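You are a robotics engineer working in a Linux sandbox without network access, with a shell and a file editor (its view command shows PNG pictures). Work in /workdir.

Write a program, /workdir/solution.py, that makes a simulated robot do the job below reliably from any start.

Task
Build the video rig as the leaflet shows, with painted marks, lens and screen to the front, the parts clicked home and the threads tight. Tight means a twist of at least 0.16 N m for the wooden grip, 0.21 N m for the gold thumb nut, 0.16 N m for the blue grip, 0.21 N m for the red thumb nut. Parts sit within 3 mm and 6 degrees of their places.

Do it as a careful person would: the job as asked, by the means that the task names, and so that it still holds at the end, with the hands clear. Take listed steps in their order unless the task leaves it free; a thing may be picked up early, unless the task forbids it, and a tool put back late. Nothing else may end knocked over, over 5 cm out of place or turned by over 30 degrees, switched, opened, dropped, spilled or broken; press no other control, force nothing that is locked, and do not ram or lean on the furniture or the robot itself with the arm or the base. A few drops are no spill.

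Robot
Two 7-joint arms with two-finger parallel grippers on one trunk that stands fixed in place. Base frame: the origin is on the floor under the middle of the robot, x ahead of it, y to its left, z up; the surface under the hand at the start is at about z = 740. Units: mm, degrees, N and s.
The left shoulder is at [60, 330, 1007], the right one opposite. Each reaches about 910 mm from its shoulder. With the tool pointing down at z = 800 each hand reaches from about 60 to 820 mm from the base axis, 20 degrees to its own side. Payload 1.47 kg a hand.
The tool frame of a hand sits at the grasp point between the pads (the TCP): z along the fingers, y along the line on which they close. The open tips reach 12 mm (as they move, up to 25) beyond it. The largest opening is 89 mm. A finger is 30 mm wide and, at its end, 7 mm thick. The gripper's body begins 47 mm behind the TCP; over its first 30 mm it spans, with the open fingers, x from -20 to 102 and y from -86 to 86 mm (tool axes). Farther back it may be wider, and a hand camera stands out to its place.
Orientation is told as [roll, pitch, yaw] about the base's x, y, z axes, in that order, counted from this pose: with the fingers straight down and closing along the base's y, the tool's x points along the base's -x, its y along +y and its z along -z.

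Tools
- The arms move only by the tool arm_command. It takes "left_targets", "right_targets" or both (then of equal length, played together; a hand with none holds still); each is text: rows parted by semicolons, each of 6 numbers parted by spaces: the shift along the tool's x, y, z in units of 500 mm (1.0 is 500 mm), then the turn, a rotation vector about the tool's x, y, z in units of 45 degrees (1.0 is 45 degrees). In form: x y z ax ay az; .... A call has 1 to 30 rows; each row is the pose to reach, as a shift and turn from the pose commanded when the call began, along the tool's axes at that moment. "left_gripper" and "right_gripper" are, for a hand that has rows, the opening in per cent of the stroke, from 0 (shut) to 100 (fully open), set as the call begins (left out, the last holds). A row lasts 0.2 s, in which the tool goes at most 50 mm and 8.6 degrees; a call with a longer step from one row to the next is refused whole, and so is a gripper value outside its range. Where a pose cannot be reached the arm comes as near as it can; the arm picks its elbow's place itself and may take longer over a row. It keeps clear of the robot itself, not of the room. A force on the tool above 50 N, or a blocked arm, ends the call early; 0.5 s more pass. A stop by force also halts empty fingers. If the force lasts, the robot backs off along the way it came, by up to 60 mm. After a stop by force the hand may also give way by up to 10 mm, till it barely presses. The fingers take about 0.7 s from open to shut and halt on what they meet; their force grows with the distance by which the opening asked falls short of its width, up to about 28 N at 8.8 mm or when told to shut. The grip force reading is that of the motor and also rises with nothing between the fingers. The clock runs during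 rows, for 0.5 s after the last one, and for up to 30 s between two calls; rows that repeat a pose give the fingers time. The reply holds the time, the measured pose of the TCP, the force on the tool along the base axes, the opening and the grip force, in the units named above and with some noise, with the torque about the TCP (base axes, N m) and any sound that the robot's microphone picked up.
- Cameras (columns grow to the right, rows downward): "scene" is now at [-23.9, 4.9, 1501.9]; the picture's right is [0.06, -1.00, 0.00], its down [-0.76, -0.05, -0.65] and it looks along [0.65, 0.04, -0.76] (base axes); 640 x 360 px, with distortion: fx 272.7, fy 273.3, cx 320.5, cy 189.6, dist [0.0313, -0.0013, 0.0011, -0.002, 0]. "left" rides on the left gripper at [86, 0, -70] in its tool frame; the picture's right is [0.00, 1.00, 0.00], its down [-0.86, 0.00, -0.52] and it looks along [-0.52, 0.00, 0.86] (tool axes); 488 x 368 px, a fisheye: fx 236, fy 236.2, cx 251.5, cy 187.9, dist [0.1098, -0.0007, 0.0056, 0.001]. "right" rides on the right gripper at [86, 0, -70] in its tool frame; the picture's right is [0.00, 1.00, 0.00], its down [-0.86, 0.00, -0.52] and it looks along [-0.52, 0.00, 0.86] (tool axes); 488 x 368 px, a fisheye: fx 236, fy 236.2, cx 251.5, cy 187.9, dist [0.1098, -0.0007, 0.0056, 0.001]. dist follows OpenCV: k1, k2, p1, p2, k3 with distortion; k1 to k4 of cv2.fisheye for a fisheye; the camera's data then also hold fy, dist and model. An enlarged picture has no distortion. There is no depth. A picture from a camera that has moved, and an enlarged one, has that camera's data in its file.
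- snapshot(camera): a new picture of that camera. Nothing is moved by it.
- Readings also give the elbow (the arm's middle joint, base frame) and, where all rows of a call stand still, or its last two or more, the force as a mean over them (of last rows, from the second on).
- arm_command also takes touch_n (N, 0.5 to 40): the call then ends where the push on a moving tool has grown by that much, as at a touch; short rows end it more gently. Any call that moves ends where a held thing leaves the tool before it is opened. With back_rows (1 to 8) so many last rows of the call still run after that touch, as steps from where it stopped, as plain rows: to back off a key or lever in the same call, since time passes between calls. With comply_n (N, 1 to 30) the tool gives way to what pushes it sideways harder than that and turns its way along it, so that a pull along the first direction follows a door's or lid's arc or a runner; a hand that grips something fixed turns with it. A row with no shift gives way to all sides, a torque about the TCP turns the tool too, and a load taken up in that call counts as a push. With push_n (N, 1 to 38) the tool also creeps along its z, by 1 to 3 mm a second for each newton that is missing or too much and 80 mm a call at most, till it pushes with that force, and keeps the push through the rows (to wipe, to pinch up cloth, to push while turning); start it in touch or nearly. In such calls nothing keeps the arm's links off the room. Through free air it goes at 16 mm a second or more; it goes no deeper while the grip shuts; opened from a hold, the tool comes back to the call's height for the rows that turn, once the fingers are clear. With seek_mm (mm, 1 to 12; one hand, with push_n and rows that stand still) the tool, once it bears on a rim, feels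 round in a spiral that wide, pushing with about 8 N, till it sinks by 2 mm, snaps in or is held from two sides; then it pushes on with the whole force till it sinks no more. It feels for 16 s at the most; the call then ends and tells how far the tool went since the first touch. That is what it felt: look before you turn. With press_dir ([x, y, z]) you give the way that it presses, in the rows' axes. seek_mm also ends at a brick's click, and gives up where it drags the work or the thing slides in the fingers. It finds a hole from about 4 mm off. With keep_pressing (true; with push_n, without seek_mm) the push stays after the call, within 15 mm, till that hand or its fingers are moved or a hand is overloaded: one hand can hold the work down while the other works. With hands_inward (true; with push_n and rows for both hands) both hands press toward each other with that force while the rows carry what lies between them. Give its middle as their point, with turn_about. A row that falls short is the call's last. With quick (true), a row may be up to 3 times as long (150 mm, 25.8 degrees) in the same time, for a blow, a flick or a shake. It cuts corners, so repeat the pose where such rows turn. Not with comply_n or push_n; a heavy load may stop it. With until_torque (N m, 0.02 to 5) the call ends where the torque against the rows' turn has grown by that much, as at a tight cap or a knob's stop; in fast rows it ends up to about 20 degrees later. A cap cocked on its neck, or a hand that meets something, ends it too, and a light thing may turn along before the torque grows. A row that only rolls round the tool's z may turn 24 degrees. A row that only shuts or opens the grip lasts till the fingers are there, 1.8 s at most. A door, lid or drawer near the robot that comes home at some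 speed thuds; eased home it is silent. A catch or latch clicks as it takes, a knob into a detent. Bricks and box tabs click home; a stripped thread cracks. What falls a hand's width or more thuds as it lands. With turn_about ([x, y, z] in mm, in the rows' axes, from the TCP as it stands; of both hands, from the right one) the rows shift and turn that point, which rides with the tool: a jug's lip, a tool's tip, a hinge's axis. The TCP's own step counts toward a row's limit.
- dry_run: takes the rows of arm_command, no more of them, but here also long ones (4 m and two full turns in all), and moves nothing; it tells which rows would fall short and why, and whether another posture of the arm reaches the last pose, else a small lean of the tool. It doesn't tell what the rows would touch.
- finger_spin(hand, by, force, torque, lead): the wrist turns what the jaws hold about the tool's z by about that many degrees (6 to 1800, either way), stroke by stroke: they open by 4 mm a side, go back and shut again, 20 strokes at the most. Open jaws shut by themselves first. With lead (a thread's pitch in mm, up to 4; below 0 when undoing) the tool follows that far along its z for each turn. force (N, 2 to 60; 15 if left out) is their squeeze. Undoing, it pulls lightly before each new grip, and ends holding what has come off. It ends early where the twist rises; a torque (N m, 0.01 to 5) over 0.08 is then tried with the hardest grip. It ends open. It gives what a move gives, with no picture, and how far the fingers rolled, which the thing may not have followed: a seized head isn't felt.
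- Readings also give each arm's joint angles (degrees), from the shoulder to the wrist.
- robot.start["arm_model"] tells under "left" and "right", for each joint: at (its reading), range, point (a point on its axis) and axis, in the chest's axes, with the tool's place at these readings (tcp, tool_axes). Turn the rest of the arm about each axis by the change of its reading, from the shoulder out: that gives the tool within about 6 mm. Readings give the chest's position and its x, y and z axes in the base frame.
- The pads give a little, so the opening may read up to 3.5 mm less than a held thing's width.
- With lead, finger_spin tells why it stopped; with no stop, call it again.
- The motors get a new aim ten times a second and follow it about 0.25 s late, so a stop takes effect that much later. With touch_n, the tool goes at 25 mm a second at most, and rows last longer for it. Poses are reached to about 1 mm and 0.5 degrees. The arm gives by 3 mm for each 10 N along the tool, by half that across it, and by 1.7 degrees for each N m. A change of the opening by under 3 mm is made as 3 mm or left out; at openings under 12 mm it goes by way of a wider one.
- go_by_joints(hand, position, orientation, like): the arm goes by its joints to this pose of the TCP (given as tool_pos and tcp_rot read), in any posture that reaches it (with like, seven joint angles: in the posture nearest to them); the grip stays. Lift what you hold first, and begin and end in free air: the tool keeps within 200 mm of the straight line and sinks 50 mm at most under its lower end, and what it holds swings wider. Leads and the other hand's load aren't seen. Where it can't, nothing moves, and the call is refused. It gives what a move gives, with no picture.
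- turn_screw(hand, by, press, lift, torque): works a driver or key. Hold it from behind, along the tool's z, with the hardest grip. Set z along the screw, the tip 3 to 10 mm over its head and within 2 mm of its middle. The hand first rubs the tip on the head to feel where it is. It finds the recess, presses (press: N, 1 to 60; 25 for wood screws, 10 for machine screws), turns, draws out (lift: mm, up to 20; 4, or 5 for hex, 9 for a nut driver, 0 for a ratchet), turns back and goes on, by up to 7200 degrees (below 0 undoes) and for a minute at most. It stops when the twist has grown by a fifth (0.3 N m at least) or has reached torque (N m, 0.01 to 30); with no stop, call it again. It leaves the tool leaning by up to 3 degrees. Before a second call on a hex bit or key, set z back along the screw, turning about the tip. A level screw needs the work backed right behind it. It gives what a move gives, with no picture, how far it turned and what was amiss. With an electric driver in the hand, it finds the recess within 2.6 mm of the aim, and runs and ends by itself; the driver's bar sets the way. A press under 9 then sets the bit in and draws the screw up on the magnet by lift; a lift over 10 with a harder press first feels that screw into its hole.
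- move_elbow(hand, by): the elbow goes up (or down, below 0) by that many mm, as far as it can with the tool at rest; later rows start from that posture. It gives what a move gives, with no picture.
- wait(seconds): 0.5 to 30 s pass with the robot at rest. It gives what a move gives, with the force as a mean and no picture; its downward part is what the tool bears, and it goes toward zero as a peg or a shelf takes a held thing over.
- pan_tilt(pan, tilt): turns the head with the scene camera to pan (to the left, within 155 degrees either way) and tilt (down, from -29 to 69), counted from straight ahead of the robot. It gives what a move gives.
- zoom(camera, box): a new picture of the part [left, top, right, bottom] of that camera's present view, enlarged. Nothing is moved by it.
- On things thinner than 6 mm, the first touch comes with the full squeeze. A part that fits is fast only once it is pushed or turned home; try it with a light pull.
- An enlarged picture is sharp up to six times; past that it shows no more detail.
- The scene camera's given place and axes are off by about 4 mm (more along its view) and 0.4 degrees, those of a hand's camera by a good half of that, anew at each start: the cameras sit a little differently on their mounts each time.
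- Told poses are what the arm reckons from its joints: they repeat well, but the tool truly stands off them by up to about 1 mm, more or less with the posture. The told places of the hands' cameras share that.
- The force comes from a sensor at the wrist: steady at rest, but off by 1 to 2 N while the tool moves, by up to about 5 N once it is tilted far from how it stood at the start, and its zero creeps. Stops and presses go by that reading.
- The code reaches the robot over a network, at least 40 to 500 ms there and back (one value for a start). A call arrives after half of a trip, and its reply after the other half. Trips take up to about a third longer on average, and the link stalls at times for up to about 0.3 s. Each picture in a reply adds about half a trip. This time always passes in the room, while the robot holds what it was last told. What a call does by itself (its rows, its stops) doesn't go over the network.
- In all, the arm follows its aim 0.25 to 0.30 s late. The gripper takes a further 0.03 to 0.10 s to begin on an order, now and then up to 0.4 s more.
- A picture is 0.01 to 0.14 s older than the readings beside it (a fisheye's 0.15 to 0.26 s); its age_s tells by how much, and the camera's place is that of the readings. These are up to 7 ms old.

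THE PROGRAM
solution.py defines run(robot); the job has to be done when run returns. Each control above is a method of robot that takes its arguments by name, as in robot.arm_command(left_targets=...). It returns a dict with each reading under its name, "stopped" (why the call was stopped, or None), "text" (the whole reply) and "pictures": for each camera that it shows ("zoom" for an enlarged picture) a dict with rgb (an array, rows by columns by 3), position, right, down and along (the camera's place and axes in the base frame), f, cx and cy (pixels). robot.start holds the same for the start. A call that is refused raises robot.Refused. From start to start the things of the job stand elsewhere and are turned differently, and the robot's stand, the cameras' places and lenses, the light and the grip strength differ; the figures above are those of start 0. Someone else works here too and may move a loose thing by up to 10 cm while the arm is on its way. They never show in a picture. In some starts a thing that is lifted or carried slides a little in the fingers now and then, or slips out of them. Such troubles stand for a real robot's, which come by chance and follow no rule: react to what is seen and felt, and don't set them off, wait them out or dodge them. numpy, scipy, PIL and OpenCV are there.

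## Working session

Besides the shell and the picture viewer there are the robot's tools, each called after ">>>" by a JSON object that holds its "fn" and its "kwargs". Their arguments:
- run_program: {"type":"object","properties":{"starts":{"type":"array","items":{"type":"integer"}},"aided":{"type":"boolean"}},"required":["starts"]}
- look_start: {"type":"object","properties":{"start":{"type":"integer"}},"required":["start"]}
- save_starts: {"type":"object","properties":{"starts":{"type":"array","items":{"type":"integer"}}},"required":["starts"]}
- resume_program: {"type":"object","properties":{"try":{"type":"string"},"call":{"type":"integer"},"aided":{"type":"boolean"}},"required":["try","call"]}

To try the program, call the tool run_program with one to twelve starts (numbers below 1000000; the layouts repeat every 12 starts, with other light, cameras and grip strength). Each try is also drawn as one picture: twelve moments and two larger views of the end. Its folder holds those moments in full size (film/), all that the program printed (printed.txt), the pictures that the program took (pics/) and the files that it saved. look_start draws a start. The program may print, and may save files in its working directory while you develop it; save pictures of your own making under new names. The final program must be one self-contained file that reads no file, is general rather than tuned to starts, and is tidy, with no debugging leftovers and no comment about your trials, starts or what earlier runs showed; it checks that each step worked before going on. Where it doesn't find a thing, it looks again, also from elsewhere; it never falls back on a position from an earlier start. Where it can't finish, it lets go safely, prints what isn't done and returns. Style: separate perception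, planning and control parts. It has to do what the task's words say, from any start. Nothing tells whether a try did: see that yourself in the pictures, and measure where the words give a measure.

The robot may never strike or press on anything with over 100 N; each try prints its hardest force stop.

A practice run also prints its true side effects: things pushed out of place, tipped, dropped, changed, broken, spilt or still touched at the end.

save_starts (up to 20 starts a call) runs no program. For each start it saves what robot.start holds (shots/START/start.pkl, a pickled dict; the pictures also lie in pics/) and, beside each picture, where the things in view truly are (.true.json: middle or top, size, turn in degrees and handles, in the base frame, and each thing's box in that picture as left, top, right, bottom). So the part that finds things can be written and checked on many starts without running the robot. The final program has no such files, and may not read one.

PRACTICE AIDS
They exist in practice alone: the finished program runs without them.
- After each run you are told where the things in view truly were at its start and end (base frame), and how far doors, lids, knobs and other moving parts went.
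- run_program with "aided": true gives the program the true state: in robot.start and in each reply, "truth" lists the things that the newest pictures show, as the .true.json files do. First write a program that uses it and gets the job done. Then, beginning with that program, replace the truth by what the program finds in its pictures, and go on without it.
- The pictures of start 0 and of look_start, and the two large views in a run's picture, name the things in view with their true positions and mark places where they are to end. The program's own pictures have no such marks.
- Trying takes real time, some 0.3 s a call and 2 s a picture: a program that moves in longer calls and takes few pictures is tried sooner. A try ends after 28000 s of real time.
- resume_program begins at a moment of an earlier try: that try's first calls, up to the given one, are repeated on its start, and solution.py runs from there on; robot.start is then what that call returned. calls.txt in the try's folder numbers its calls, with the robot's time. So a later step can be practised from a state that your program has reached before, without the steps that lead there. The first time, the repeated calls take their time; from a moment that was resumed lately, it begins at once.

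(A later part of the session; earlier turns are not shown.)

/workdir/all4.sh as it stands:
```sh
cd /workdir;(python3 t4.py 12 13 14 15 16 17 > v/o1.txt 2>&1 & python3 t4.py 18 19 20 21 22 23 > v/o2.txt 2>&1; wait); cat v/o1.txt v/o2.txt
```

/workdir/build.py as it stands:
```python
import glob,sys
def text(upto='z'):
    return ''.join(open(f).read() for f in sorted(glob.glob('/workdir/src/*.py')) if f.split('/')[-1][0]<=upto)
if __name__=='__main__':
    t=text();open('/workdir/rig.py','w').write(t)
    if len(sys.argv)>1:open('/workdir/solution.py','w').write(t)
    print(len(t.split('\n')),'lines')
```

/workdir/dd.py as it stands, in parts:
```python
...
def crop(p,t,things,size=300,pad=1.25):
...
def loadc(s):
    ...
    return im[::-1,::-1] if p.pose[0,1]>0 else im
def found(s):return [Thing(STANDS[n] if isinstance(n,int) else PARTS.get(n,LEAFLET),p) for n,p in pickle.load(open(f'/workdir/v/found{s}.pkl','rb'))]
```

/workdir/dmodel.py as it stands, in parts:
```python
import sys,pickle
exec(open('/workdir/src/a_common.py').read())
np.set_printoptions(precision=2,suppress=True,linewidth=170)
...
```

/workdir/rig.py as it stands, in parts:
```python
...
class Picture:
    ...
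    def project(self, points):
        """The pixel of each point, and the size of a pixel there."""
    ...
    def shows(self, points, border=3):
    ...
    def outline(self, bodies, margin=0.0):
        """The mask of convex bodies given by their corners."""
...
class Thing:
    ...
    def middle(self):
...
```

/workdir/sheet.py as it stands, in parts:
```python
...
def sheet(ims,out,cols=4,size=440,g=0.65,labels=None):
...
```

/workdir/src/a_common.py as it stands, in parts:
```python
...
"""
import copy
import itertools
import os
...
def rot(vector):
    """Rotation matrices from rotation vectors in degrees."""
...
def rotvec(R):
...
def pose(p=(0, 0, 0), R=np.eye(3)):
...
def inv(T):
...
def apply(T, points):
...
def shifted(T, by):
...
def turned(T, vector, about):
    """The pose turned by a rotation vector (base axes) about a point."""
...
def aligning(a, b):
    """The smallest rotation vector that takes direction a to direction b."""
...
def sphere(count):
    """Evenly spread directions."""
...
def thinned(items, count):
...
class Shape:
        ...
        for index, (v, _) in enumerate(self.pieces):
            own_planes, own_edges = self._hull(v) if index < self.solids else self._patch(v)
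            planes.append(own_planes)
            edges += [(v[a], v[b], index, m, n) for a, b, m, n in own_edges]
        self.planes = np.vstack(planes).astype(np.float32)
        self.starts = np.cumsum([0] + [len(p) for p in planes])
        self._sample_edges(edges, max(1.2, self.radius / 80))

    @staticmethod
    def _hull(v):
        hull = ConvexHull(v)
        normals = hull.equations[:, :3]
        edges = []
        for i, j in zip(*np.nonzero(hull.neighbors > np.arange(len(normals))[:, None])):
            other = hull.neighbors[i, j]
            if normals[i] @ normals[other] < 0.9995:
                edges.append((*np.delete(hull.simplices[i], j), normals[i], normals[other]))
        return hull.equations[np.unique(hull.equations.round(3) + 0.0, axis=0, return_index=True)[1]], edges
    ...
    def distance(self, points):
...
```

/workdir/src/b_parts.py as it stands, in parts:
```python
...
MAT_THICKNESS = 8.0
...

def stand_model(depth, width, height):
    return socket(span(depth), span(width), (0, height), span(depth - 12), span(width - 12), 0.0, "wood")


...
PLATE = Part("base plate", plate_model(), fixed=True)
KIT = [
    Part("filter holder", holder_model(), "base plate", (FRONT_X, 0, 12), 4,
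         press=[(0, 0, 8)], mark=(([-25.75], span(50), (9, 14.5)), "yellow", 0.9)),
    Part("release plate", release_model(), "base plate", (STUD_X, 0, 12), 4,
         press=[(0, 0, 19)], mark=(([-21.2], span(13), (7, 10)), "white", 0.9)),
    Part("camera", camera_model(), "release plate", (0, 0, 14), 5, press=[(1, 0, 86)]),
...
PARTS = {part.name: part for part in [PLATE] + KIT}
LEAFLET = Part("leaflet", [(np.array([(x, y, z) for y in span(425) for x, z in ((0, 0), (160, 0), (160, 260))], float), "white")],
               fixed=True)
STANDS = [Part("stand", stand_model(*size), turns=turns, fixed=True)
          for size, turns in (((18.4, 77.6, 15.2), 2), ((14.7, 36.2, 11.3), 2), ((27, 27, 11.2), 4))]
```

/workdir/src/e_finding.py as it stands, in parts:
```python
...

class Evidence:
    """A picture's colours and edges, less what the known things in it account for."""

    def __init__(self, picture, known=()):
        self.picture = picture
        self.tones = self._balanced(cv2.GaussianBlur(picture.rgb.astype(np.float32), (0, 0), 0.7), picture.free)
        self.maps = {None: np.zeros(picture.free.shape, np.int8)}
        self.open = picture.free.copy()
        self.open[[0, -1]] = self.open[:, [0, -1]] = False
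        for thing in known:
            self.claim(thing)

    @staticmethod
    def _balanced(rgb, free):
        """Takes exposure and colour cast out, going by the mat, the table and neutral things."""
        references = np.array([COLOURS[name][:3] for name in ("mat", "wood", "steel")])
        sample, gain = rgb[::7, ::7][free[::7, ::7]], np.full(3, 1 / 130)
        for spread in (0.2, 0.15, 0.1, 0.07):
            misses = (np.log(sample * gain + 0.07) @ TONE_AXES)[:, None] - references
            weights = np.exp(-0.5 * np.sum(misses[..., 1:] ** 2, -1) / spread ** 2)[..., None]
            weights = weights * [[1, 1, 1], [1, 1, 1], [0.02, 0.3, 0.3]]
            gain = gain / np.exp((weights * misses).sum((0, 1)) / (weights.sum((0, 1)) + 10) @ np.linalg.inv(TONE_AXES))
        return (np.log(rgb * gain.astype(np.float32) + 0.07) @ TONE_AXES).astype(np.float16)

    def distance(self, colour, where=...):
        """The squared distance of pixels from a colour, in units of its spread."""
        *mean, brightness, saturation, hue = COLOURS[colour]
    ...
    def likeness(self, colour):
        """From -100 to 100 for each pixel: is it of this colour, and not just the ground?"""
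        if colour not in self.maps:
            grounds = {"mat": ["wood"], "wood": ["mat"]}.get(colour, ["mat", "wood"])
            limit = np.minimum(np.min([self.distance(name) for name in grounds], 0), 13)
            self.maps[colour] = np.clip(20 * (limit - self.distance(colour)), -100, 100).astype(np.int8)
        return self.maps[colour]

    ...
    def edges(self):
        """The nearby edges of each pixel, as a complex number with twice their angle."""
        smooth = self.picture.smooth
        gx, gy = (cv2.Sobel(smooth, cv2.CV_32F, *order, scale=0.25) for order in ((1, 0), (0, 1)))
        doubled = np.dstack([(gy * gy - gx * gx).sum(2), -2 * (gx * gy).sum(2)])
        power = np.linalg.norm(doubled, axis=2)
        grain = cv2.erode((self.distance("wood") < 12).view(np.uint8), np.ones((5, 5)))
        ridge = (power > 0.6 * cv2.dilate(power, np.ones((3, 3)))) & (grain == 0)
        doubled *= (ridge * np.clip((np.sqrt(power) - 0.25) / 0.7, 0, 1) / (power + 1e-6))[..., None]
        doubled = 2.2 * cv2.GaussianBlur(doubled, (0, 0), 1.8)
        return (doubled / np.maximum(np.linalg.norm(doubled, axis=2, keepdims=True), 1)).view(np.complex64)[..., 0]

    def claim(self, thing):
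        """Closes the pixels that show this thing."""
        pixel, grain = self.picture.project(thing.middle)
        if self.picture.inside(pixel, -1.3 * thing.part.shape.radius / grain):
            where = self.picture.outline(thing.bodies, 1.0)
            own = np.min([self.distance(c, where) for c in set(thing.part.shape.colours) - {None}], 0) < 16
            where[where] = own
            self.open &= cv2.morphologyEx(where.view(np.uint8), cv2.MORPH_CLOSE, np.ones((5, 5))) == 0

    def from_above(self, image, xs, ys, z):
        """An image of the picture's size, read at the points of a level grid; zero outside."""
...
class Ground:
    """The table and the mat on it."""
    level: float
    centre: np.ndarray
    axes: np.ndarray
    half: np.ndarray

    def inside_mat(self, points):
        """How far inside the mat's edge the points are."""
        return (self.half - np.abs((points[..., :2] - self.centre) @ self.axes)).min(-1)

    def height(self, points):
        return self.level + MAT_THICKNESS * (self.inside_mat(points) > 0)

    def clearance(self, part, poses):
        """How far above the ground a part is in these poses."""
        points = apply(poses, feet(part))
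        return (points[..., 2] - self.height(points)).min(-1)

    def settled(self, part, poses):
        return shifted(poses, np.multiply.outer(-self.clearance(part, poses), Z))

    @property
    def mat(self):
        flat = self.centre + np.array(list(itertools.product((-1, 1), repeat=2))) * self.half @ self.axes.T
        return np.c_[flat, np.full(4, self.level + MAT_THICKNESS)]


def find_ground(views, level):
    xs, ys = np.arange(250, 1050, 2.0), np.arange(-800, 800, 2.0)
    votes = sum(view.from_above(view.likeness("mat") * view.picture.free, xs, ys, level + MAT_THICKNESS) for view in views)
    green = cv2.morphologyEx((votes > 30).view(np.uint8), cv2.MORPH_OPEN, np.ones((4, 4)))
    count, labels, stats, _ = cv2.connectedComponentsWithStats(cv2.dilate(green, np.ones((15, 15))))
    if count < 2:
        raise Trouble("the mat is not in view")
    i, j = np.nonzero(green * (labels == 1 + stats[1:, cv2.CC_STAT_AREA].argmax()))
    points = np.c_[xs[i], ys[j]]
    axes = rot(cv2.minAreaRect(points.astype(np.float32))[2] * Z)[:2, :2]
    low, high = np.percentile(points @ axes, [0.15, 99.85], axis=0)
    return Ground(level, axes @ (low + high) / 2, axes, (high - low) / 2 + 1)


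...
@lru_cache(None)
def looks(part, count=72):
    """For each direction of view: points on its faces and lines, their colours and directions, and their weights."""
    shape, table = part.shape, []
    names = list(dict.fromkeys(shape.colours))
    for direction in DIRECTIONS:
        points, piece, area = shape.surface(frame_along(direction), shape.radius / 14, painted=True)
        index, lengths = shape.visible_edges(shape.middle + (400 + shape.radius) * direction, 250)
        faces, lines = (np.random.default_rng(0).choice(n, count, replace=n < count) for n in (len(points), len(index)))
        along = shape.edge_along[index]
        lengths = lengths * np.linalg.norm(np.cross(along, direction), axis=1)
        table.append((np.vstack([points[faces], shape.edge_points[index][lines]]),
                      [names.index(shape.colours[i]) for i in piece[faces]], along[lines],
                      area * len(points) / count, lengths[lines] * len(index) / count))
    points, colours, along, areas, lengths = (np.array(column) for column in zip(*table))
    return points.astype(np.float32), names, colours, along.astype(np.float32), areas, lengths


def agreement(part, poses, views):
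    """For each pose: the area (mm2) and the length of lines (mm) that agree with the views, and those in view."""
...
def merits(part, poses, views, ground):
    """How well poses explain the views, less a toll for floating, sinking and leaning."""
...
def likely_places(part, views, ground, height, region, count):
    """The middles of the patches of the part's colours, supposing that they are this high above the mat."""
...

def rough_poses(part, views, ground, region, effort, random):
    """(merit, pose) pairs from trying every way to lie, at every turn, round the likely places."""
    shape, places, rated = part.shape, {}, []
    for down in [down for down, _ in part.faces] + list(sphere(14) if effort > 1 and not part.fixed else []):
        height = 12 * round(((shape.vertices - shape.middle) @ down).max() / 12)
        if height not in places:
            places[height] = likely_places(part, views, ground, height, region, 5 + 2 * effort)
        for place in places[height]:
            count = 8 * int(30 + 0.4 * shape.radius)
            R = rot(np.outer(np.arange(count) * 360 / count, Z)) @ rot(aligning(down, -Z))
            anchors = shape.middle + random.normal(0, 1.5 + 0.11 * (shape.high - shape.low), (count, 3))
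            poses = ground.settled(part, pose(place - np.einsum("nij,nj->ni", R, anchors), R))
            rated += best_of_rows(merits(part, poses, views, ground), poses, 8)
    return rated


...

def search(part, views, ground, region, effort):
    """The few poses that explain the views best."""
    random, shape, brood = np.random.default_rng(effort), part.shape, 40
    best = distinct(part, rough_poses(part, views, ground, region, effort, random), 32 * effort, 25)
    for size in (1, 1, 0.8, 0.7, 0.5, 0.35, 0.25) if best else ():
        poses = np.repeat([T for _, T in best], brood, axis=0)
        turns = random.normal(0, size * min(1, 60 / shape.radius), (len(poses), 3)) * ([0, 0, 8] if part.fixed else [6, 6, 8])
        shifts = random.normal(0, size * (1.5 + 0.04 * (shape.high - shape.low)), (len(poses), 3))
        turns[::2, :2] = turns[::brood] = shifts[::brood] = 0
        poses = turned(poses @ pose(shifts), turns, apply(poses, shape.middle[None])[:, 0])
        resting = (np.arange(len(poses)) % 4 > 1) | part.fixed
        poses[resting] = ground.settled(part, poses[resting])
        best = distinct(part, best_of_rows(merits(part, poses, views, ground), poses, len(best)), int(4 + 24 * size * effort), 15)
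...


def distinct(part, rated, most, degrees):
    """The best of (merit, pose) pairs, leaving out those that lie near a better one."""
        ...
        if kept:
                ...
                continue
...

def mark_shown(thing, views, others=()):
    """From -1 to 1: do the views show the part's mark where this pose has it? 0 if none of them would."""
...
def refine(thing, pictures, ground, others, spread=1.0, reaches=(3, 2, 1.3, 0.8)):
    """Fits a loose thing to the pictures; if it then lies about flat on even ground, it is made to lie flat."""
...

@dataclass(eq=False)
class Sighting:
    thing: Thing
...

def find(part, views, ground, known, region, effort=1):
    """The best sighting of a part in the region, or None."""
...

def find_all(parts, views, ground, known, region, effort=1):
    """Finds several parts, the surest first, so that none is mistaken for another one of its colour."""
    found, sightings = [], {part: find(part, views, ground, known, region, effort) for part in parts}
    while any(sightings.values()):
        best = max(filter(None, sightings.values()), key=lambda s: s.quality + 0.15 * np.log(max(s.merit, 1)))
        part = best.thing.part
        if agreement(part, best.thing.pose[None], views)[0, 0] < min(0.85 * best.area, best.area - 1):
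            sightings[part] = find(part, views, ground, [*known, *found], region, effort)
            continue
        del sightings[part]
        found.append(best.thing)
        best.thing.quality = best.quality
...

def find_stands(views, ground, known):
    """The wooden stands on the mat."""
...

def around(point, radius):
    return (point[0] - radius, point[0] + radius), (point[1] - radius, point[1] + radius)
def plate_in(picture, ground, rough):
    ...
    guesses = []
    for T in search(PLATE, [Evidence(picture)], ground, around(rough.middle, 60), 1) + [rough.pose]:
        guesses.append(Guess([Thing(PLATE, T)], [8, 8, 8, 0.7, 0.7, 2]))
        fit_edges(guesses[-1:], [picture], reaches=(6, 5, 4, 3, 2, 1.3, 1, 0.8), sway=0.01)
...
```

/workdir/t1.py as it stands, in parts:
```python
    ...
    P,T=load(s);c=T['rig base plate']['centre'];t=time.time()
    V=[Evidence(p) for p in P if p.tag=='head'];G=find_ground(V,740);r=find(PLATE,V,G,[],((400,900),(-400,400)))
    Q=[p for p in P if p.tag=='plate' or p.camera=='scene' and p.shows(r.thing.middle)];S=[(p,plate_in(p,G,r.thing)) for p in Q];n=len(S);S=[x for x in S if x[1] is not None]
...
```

View /workdir/v/a.png

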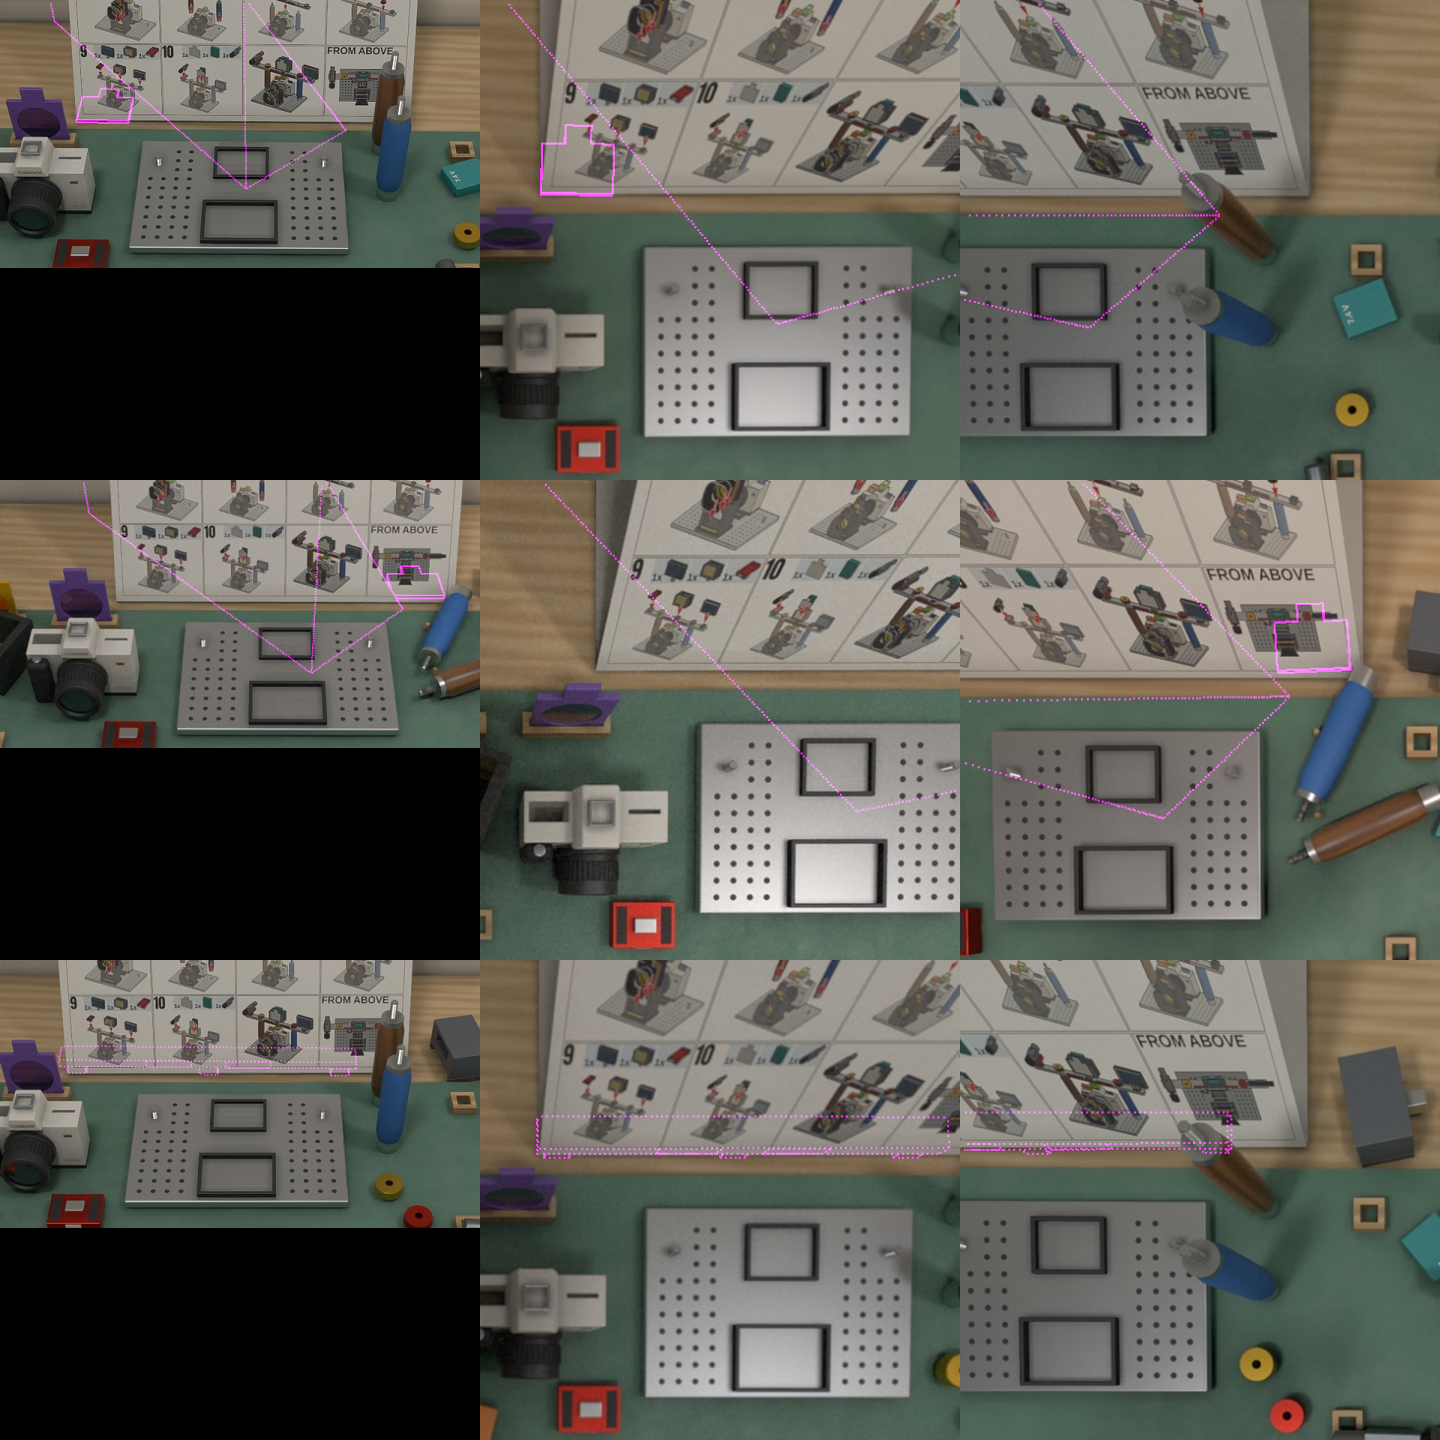

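```bash
cd /workdir; python3 - <<'E'
s=open('src/e_finding.py').read()
a=s.index('class Evidence:');b=s.index('    @staticmethod\n    def _balanced')
s=s[:a]+'''class Evidence:
    """A picture's colours and edges, less what the known things in it account for."""

    def __init__(self, picture, ground=None, known=()):
        self.picture = picture
        self.tones = self._balanced(cv2.GaussianBlur(picture.rgb.astype(np.float32), (0, 0), 0.7), picture.free)
        self.maps = {None: np.zeros(picture.free.shape, np.int8)}
        self.open = picture.free.copy()
        self.open[[0, -1]] = self.open[:, [0, -1]] = False
        mat, wood = self.distance("mat"), self.distance("wood")
        self.wooden = wood < 12
        if ground is not None:
            on_mat = picture.outline([ground.mat(-2)])
            mat[~picture.outline([ground.mat(2)])], wood[on_mat] = 99, 99
        self.novelty = np.minimum(np.minimum(mat, wood), 25).astype(np.float16)     # how unlike the ground
        for thing in known:
            self.claim(thing)

'''+s[b:]
a=s.index('            grounds = {"mat"');b=s.index('        return self.maps[colour]')
s=s[:a]+'''            novelty = self.novelty.astype(np.float32)
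            least = np.clip(5 * novelty - 150, -100, -35)       # something else may just stand in front
            self.maps[colour] = np.clip(20 * (np.minimum(novelty, 13) - self.distance(colour)), least, 100).astype(np.int8)
'''+s[b:]
s=s.replace('cv2.erode((self.distance("wood") < 12).view(np.uint8), np.ones((5, 5)))','cv2.erode(self.wooden.view(np.uint8), np.ones((5, 5)))')
s=s.replace('''            own = np.min([self.distance(c, where) for c in set(thing.part.shape.colours) - {None}], 0) < 16
            where[where] = own
''','''            colours = set(thing.part.shape.colours) - {None} | ({"metal", "black"} if thing.part is LEAFLET else set())
            where[where] = np.min([self.distance(colour, where) for colour in colours], 0) < 16
''')
s=s.replace('''    @property
    def mat(self):
        flat = self.centre + np.array(list(itertools.product((-1, 1), repeat=2))) * self.half @ self.axes.T
''','''    def mat(self, margin=0.0):
        flat = self.centre + np.array(list(itertools.product((-1, 1), repeat=2))) * (self.half + margin) @ self.axes.T
''')
s=s.replace('''    votes = sum(view.from_above(view.likeness("mat") * view.picture.free, xs, ys, level + MAT_THICKNESS) for view in views)
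    green = cv2.morphologyEx((votes > 30)''','''    votes = sum(view.from_above(np.where(view.distance("mat") < 10, 1, -0.6) * view.open, xs, ys, level + MAT_THICKNESS)
                for view in views)
    green = cv2.morphologyEx((votes > 0.3)''')
s=s.replace('''def search(part, views, ground, region, effort):
    """The few poses that explain the views best."""
    random, shape, brood = np.random.default_rng(effort), part.shape, 40
    best = distinct(part, rough_poses(part, views, ground, region, effort, random), 32 * effort, 25)
''','''def grid_poses(part, views, ground, region, step, yaws):
    """(merit, pose) pairs from trying an upright thing all over a region."""
    grid = np.array(list(itertools.product(*(np.arange(low, high + 1, step) for low, high in region), [0], yaws)))
    poses = ground.settled(part, pose(grid[:, :3], rot(np.outer(grid[:, 3], Z))))
    merit = merits(part, poses, views, ground)
    return [(merit[i], poses[i]) for i in np.argsort(-merit)[:200]]


def polished(part, rated, views, ground, effort=1):
    """The few poses that explain the views best, bred from the rated ones."""
    random, shape, brood = np.random.default_rng(effort), part.shape, 40
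    best = distinct(part, rated, 32 * effort, 25)
''')
s=s.replace('''def rough_poses(part, views, ground, region, effort, random):''','def rough_poses(part, views, ground, region, effort):')
s=s.replace('''    shape, places, rated = part.shape, {}, []
''','''    random, shape, places, rated = np.random.default_rng(effort), part.shape, {}, []
''').replace('if effort > 1 and not part.fixed else []','if effort > 1 else []')
a=s.index('def find(part');b=s.index('def find_all')
s=s[:a]+'''def overlaps(thing, others):
    """Whether a thing would take up the room of another."""
    points = thinned(thing.skin, 150)
    return any(np.mean(other.part.shape.distance(apply(inv(other.pose), points)) < -2) > 0.1 for other in others
               if np.linalg.norm(other.middle - thing.middle) < other.part.shape.radius + thing.part.shape.radius)


def best_sighting(part, poses, views, ground, known):
    sightings = []
    for T in poses:
        near = [view for view in views if view.picture.shows(thinned(Thing(part, T).skin, 20)).any()]
        guess = refine(Thing(part, T), [view.picture for view in near], ground, known, 1.5, (5, 4, 3, 2, 1.3, 0.8))
        if not overlaps(guess.things[0], known):
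            area, _, faces, _ = agreement(part, guess.pose[None], near)[:, 0]
            merit = merits(part, guess.pose[None], near, ground)[0] + guess.seen * (guess.support - 0.4)
            merit += 0.15 * abs(merit) * mark_shown(guess.things[0], near, known)
            sightings.append(Sighting(guess.things[0], merit, 0.6 * guess.support + 0.4 * area / max(faces, 1.0), area))
    return max((s for s in sightings if s.quality > 0.4), key=lambda s: s.merit, default=None)


def find(part, views, ground, known, region, effort=1):
    """The best sighting of a loose part in the region, or None."""
    poses = polished(part, rough_poses(part, views, ground, region, effort), views, ground, effort)
    return best_sighting(part, poses, views, ground, known)


def find_upright(part, views, ground, known, region):
    """The same for a big thing that stands upright and faces the robot."""
    rated = grid_poses(part, views, ground, region, 14, range(-30, 31, 10))
    return best_sighting(part, polished(part, rated, views, ground), views, ground, known)


'''+s[b:]
a=s.index('def find_stands');b=s.index('def around')
s=s[:a]+s[b:]
s=s.replace('''    for T in search(PLATE, [Evidence(picture)], ground, around(rough.middle, 60), 1) + [rough.pose]:
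''','''    rated = grid_poses(PLATE, [Evidence(picture)], ground, around(rough.pose[:3, 3], 24), 2, rotvec(rough.pose[:3, :3])[2:])
    for _, T in distinct(PLATE, rated, 1, 10) + rated[10:50:20]:
''')
open('src/e_finding.py','w').write(s)
s=open('src/b_parts.py').read();s=s[:s.index('STANDS = ')];a=s.index('def stand_model');b=s.index('@dataclass(eq=False)\nclass Part');s=s[:a]+s[b:];open('src/b_parts.py','w').write(s)
s=open('src/a_common.py').read().replace('import copy\n','');open('src/a_common.py','w').write(s)
s=open('t1.py').read().replace("r=find(PLATE,V,G,[],((400,900),(-400,400)))","r=find_upright(PLATE,V,G,[],((500,800),(-300,300)))");open('t1.py','w').write(s)
s=open('dd.py').read().replace("STANDS[n] if isinstance(n,int) else ","");s+='''
def setup(s):
    P,T=loadc(s);Q=[p for p in P if p.tag!='plate'];G=find_ground([Evidence(p) for p in Q],740.5);V=[Evidence(p,G) for p in Q];m=G.mat();REG=((320,920),(m[:,1].min()-110,m[:,1].max()+110));K=[]
    for part,reg in((PLATE,((500,800),(-300,300))),(LEAFLET,((700,1000),(-300,300)))):
        f=find_upright(part,V,G,K,reg)
        if f:
            K.append(f.thing);f.thing.quality=f.quality
            for v in V:v.claim(f.thing)
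    return P,T,V,G,K,REG
NM={'base plate':'rig base plate','diffuser':'white diffuser','camera':'white camera'}
''';open('dd.py','w').write(s)
E
cat > t4.py <<'E'
from dd import *
def best_pic(P,t,tag):
    c=[(p.shows(thinned(t.skin,30)).mean()-.01*p.project(t.middle)[1],i) for i,p in enumerate(P) if p.tag==tag];return P[max(c)[1]]
for s in map(int,sys.argv[1:]):
    t0=time.time();P,T,V,G,K,REG=setup(s);t1=time.time()
    K+=find_all(KIT,V,G,K,REG);t2=time.time()
    o=[]
    for t in K:
        tr=T.get(NM.get(t.part.name,t.part.name));v=apply(t.pose,t.part.shape.vertices);e=np.linalg.norm(((v.min(0)+v.max(0))/2-tr['centre'])) if tr else -1
        if e>9 or t.quality<.6:o.append('%s %.2f%s'%(t.part.name.replace(' ','')[:8],t.quality,' E%.0f'%e if e>9 else ''))
    print(s,'%.0f %.0fs'%(t1-t0,t2-t1),(K[1].pose[:3,3]-K[0].pose[:3,3]).round(),'MISSING',[p.name for p in KIT+[LEAFLET] if p not in[k.part for k in K]],', '.join(o))
    pickle.dump([(t.part.name,t.pose) for t in K],open(f'v/found{s}.pkl','wb'))
    K.sort(key=lambda t:list(PARTS).index(t.part.name) if t.part.name in PARTS else 99)
    sheet.sheet([crop(best_pic(P,t,tag),t,[t],190) for t in K[1:-1] for tag in('head','top')],f'v/f{s}.png',cols=10,size=190,g=1)
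E
python3 build.py; python3 t1.py; sh all4.sh
```

```text
1178 lines
12 0.74 9 9 [-0.23 -0.03  0.7 ] -0.22 [-1.8 -0.7 -2.2] [ 2.  -2.2  2.8] [-0.  -1.2 -5.2] 5.0
13 0.72 9 9 [0.24 0.03 0.65] -0.12 [0.4 2.6 3.4] [ 0.8  0.4 -0.5] [ 3.1 -3.5 -2.2] 3.3
14 0.71 9 9 [-1.13  0.28  0.35] -0.14 [-0.6  3.2  1.7] [-1.4 -1.   7.4] [-1.5  0.  -4.2] 3.2
15 0.73 9 9 [ 0.15 -0.11  0.99] 0.17 [ 0.5 -0.2 -3.3] [ 0.1 -2.1  2.7] [ 1.5 -0.5  0.1] 3.4
16 0.77 9 9 [ 0.3  -1.02  0.46] 0.07 [-0.6  3.4 -2.5] [ 1.9 -1.9  0.8] [-0.4 -2.6 -0.6] 4.5
17 0.72 9 9 [-0.56  0.12  1.41] -0.18 [-1.1  1.9 -0.2] [ 1.  -2.1 -1.7] [ 1.5 -1.7 -5.9] 3.3
18 0.72 9 9 [0.16 0.25 0.67] -0.03 [-3.1  2.1 10.6] [-0.9 -2.2 -6.7] [-0.9  1.6  0.3] 3.0
19 0.70 9 9 [-0.12  0.21  0.55] -0.03 [-0.4  1.1  8. ] [-0.5 -2.2 -0.2] [ 2.  -0.1 -5.1] 3.3
20 0.75 9 9 [ 0.6  -0.34  0.58] -0.2 [-0.7  3.1 -0.1] [0.3 0.  2. ] [ 0.5 -1.7 -1.5] 2.9
21 0.71 9 9 [-0.35 -0.23  0.8 ] -0.06 [2.1 4.3 3.2] [ 0.7 -2.3  4.6] [ 0.3  0.5 -4.8] 3.6
22 0.73 9 9 [0.29 0.61 1.76] -0.01 [0.2 1.5 3.8] [-1.5 -0.6  0.9] [0.  1.  0.4] 3.0
23 0.75 9 9 [0.06 0.87 0.77] 0.05 [1.4 0.3 1.1] [ 1.5 -1.2  2.5] [2.6 0.1 2.4] 2.7
Still running in the background as job /tmp/bash_jobs.1000/317c2121467e (pid 2836).
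```

```bash
cd /workdir; cat v/o1.txt v/o2.txt; ps aux | grep t4.py | head; free -m
```

```text
12 4 25s [146.   1. -10.] MISSING [] purplefi 0.52, micropho 0.54, yellowfi 0.47, memoryca 0.53
13 3 27s [147.   1.  -9.] MISSING [] purplefi 0.47, yellowfi 0.46, memoryca 0.55
14 3 22s [148.   7.  -9.] MISSING [] leaflet 0.54, purplefi 0.55, memoryca 0.51
15 3 22s [147. -27. -10.] MISSING [] topbar 0.59 E27, micropho 0.50, purplefi 0.48, memoryca 0.46
16 3 22s [142.   1.  -9.] MISSING [] yellowfi 0.53, monitor 0.50, goldthum 0.59, purplefi 0.46, lenshood 0.59, micropho 0.57
17 2 22s [146.   0. -10.] MISSING [] woodengr 0.60, purplefi 0.45, memoryca 0.56
agent     2866  0.0  0.0   4320  2652 ?        S    00:09   0:00 grep t4.py
               total        used        free      shared  buff/cache   available
Mem:            3984         708        3165          13         331        3276
Swap:              0           0           0
```

```bash
cd /workdir; pkill -f t4.py; python3 - <<'E'
s=open('src/e_finding.py').read()
s=s.replace('''    found, sightings = [], {part: find(part, views, ground, known, region, effort) for part in parts}
''','''    found, sightings = [], {part: find(part, views, ground, known, region, effort) for part in parts}
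    fresh = set(parts)
''').replace('''        if agreement(part, best.thing.pose[None], views)[0, 0] < min(0.85 * best.area, best.area - 1):
            sightings[part] = find(part, views, ground, [*known, *found], region, effort)
            continue
        del sightings[part]
''','''        area, _, faces, _ = agreement(part, best.thing.pose[None], views)[:, 0]
        if part not in fresh and (abs(area - best.area) > 0.1 * faces or best.quality < 0.55):
            sightings[part] = find(part, views, ground, [*known, *found], region, effort)
            fresh.add(part)
            continue
        fresh.clear()
        del sightings[part]
''').replace('''def looks(part, count=72):''','def looks(part):').replace('''    shape, table = part.shape, []
''','''    shape, table, count = part.shape, [], 72 if part.shape.radius < 100 else 160
''')
open('src/e_finding.py','w').write(s)
E
python3 build.py; timeout 500 sh all4.sh
```

```text
1182 lines
12 4 26s [144.  -2.  -9.] MISSING [] purplefi 0.56, yellowfi 0.58
13 4 26s [148.   1.  -9.] MISSING [] yellowfi 0.43, memoryca 0.55
14 4 25s [146.  -1. -10.] MISSING [] purplefi 0.55, memoryca 0.51
15 4 31s [143. -28. -10.] MISSING [] purplefi 0.49, memoryca 0.46
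16 4 28s [142.   1.  -9.] MISSING [] yellowfi 0.60, goldthum 0.59, lenshood 0.59, micropho 0.57
17 4 26s [146.  -0. -10.] MISSING [] woodengr 0.60, memoryca 0.56
18 4 29s [147.  12.  -9.] MISSING ['top bar'] woodengr 0.60, memoryca 0.53, micropho 0.45, lenshood 0.53
19 4 24s [142.  -1.  -9.] MISSING [] yellowfi 0.51, purplefi 0.46, memoryca 0.53
20 4 24s [143.  -1.  -8.] MISSING [] yellowfi 0.52, purplefi 0.58 E9, memoryca 0.47 E9
21 4 24s [146.  13.  -8.] MISSING ['purple filter'] memoryca 0.49
22 4 26s [143.   2.  -9.] MISSING ['top bar'] yellowfi 0.59, purplefi 0.57, micropho 0.52, memoryca 0.51
23 4 27s [141.  -2.  -9.] MISSING [] purplefi 0.54, yellowfi 0.57, memoryca 0.45 E10
```

View /workdir/v/f16.png

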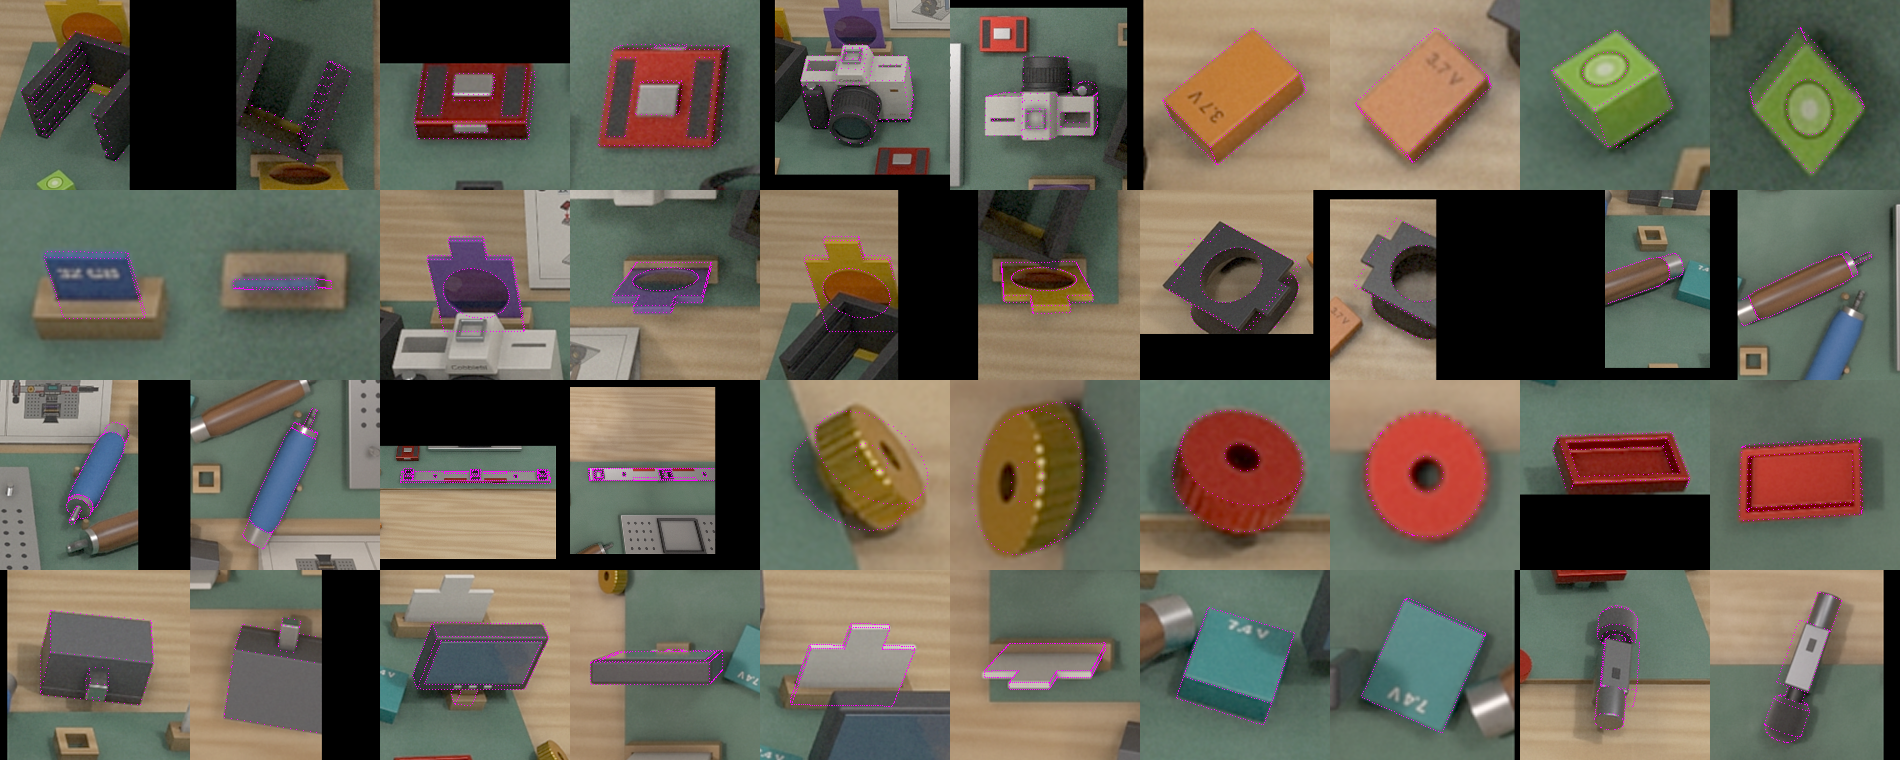

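```bash
cd /workdir; python3 - <<'E'
s=open('src/e_finding.py').read()
a=s.index('def rough_poses(');b=s.index('def grid_poses(')
s=s[:a]+'''def tried_poses(part, views, ground, place, down, scatter):
    """(merit, pose) pairs from trying a way to lie at every turn, round a place."""
    shape, count = part.shape, 12 * int(16 + 0.4 * part.shape.radius)
    R = rot(np.outer(np.arange(count) * 360 / count, Z)) @ rot(aligning(down, -Z))
    anchors = shape.middle + np.random.default_rng(0).normal(0, 1.5 + scatter * (shape.high - shape.low), (count, 3))
    poses = ground.settled(part, pose(place - np.einsum("nij,nj->ni", R, anchors), R))
    merit = merits(part, poses, views, ground).reshape(12, -1)
    return list(zip(merit.max(1), poses.reshape(12, -1, 4, 4)[np.arange(12), merit.argmax(1)]))


def rough_poses(part, views, ground, region):
    """The same for every way to lie and every likely place in the region."""
    shape, places, rated = part.shape, {}, []
    for down, _ in part.faces:
        height = 12 * round(((shape.vertices - shape.middle) @ down).max() / 12)
        if height not in places:
            places[height] = likely_places(part, views, ground, height, region, 6)
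        for place in places[height]:
            rated += tried_poses(part, views, ground, place, down, 0.12)
    return rated


'''+s[b:]
a=s.index('def polished(');b=s.index('def distinct(')
s=s[:a]+'''def polished(part, rated, views, ground, seeds=30, keep=4):
    """The few poses that explain the views best, bred from the rated ones."""
    random, shape, brood = np.random.default_rng(0), part.shape, 36
    reach = min(1, 60 / shape.radius)
    scale = np.r_[1.5 + 0.04 * (shape.high - shape.low), reach * np.array([0, 0, 8] if part.fixed else [7, 7, 8])]
    best = distinct(part, rated, seeds, 22)

    def moved(parents, steps):
        parents = np.broadcast_to(parents, steps.shape[:-1] + (4, 4)).reshape(-1, 4, 4)
        steps = steps.reshape(-1, 6)
        poses = turned(parents @ pose(steps[:, :3]), steps[:, 3:], apply(parents, shape.middle[None])[:, 0])
        lift = ground.clearance(part, poses)
        poses = shifted(poses, np.outer(np.where(part.fixed | (lift < 3), -lift, -1), Z))
        return poses, merits(part, poses, views, ground)

    for size in (1, 1, 0.8, 0.7, 0.6, 0.45, 0.35, 0.25) if best else ():
        parents = np.array([T for _, T in best])
        steps = random.normal(0, size, (len(best), brood, 6)) * scale
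        steps[:, ::3, 3:5] = 0
        poses, merit = moved(parents[:, None], steps)
        order = np.argsort(-merit.reshape(-1, brood), axis=1)
        blends, blend_merit = moved(parents, np.take_along_axis(steps, order[:, :5, None], 1).mean(1))
        first = order[:, 0] + brood * np.arange(len(best))
        families = zip(best, zip(merit[first], poses[first]), zip(blend_merit, blends))
        best = distinct(part, [max(family, key=lambda pair: pair[0]) for family in families], int(keep + 0.7 * seeds * size ** 2), 15)
    return [T for merit, T in best[:keep] if merit > 0.6 * best[0][0]]


'''+s[b:]
a=s.index('def find(part');b=s.index('def find_upright')
s=s[:a]+'''def find(part, views, ground, known, region):
    """The best sighting of a loose part in the region, or None."""
    return best_sighting(part, polished(part, rough_poses(part, views, ground, region), views, ground), views, ground, known)


def reconsider(thing, views, ground, known):
    """The best sighting of a part where this one lies, among all the ways in which it could lie there."""
    part = thing.part
    views = [view for view in views if view.picture.shows(thinned(thing.skin, 20)).any()]
    rated = [pair for down in [down for down, _ in part.faces] + list(sphere(12))
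             for pair in tried_poses(part, views, ground, thing.middle, down, 0.04)]
    return best_sighting(part, [thing.pose] + polished(part, rated, views, ground, 70, 7), views, ground, known)


'''+s[b:]
s=s.replace('def find_all(parts, views, ground, known, region, effort=1)','def find_all(parts, views, ground, known, region)').replace('region, effort)','region)')
s=s.replace('''        del sightings[part]
''','''        del sightings[part]
        best = reconsider(best.thing, views, ground, [*known, *found]) or best
''')
s=s.replace("if s.quality > 0.4)","if s.quality > 0.35)")
open('src/e_finding.py','w').write(s)
E
python3 build.py; timeout 570 sh all4.sh
```

```text
1204 lines
12 8 47s [143.  -0.  -9.] MISSING [] purplefi 0.56, yellowfi 0.56
13 6 46s [148.   1.  -9.] MISSING [] memoryca 0.60, yellowfi 0.46
14 5 55s [147.   1. -10.] MISSING [] purplefi 0.59, memoryca 0.58
15 6 57s [144. -28. -10.] MISSING [] purplefi 0.60
16 5 45s [141.  -1.  -9.] MISSING [] memoryca 0.59
17 4 48s [145.  -0. -10.] MISSING [] memoryca 0.53
18 6 46s [146.  12.  -9.] MISSING ['top bar'] micropho 0.56, memoryca 0.54
19 5 49s [148.  -1. -10.] MISSING [] yellowfi 0.51, purplefi 0.45, memoryca 0.53
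20 4 50s [146.  -0.  -9.] MISSING [] yellowfi 0.53, purplefi 0.47, memoryca 0.43 E13
21 6 55s [150.  13.  -9.] MISSING [] memoryca 0.56
22 5 52s [142.   2.  -9.] MISSING [] memoryca 0.59
23 4 51s [141.  -2.  -9.] MISSING [] yellowfi 0.57, purplefi 0.55, memoryca 0.56
```

```bash
cd /workdir; python3 - <<'E'
from dd import *
from t4 import best_pic
ims=[]
for s,ns in((18,['microphone','memory card']),(20,['purple filter','yellow filter','memory card']),(19,['purple filter','yellow filter']),(13,['yellow filter']),(16,['gold thumb nut','lens hood','microphone']),(23,['memory card'])):
    P,T=loadc(s);K={t.part.name:t for t in found(s)}
    for n in ns:ims+=[crop(best_pic(P,K[n],tag),K[n],[K[n]],240) for tag in('head','top')]
sheet.sheet(ims,'v/a.png',cols=8,size=240,g=1)
P,T,V,G,K,REG=setup(18);part=PARTS['top bar'];print(T['top bar']['centre'],[np.round(likely_places(part,V,G,h,REG,6))[:,:2].tolist() for h in(12,)])
r=rough_poses(part,V,G,REG);print([(round(m),Thing(part,t).middle.round().tolist()) for m,t in distinct(part,r,6,20)])
E
```

```text
[435.0, 91.0, 756.0] [[[684.0, 277.0], [776.0, -211.0], [320.0, 289.0], [736.0, 433.0], [788.0, -351.0], [380.0, 301.0]]]
[(170, [747.0, 404.0, 762.0]), (89, [751.0, 376.0, 762.0]), (51, [739.0, 381.0, 760.0]), (24, [761.0, 376.0, 760.0]), (11, [751.0, 376.0, 763.0]), (-20, [725.0, 321.0, 763.0])]
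```

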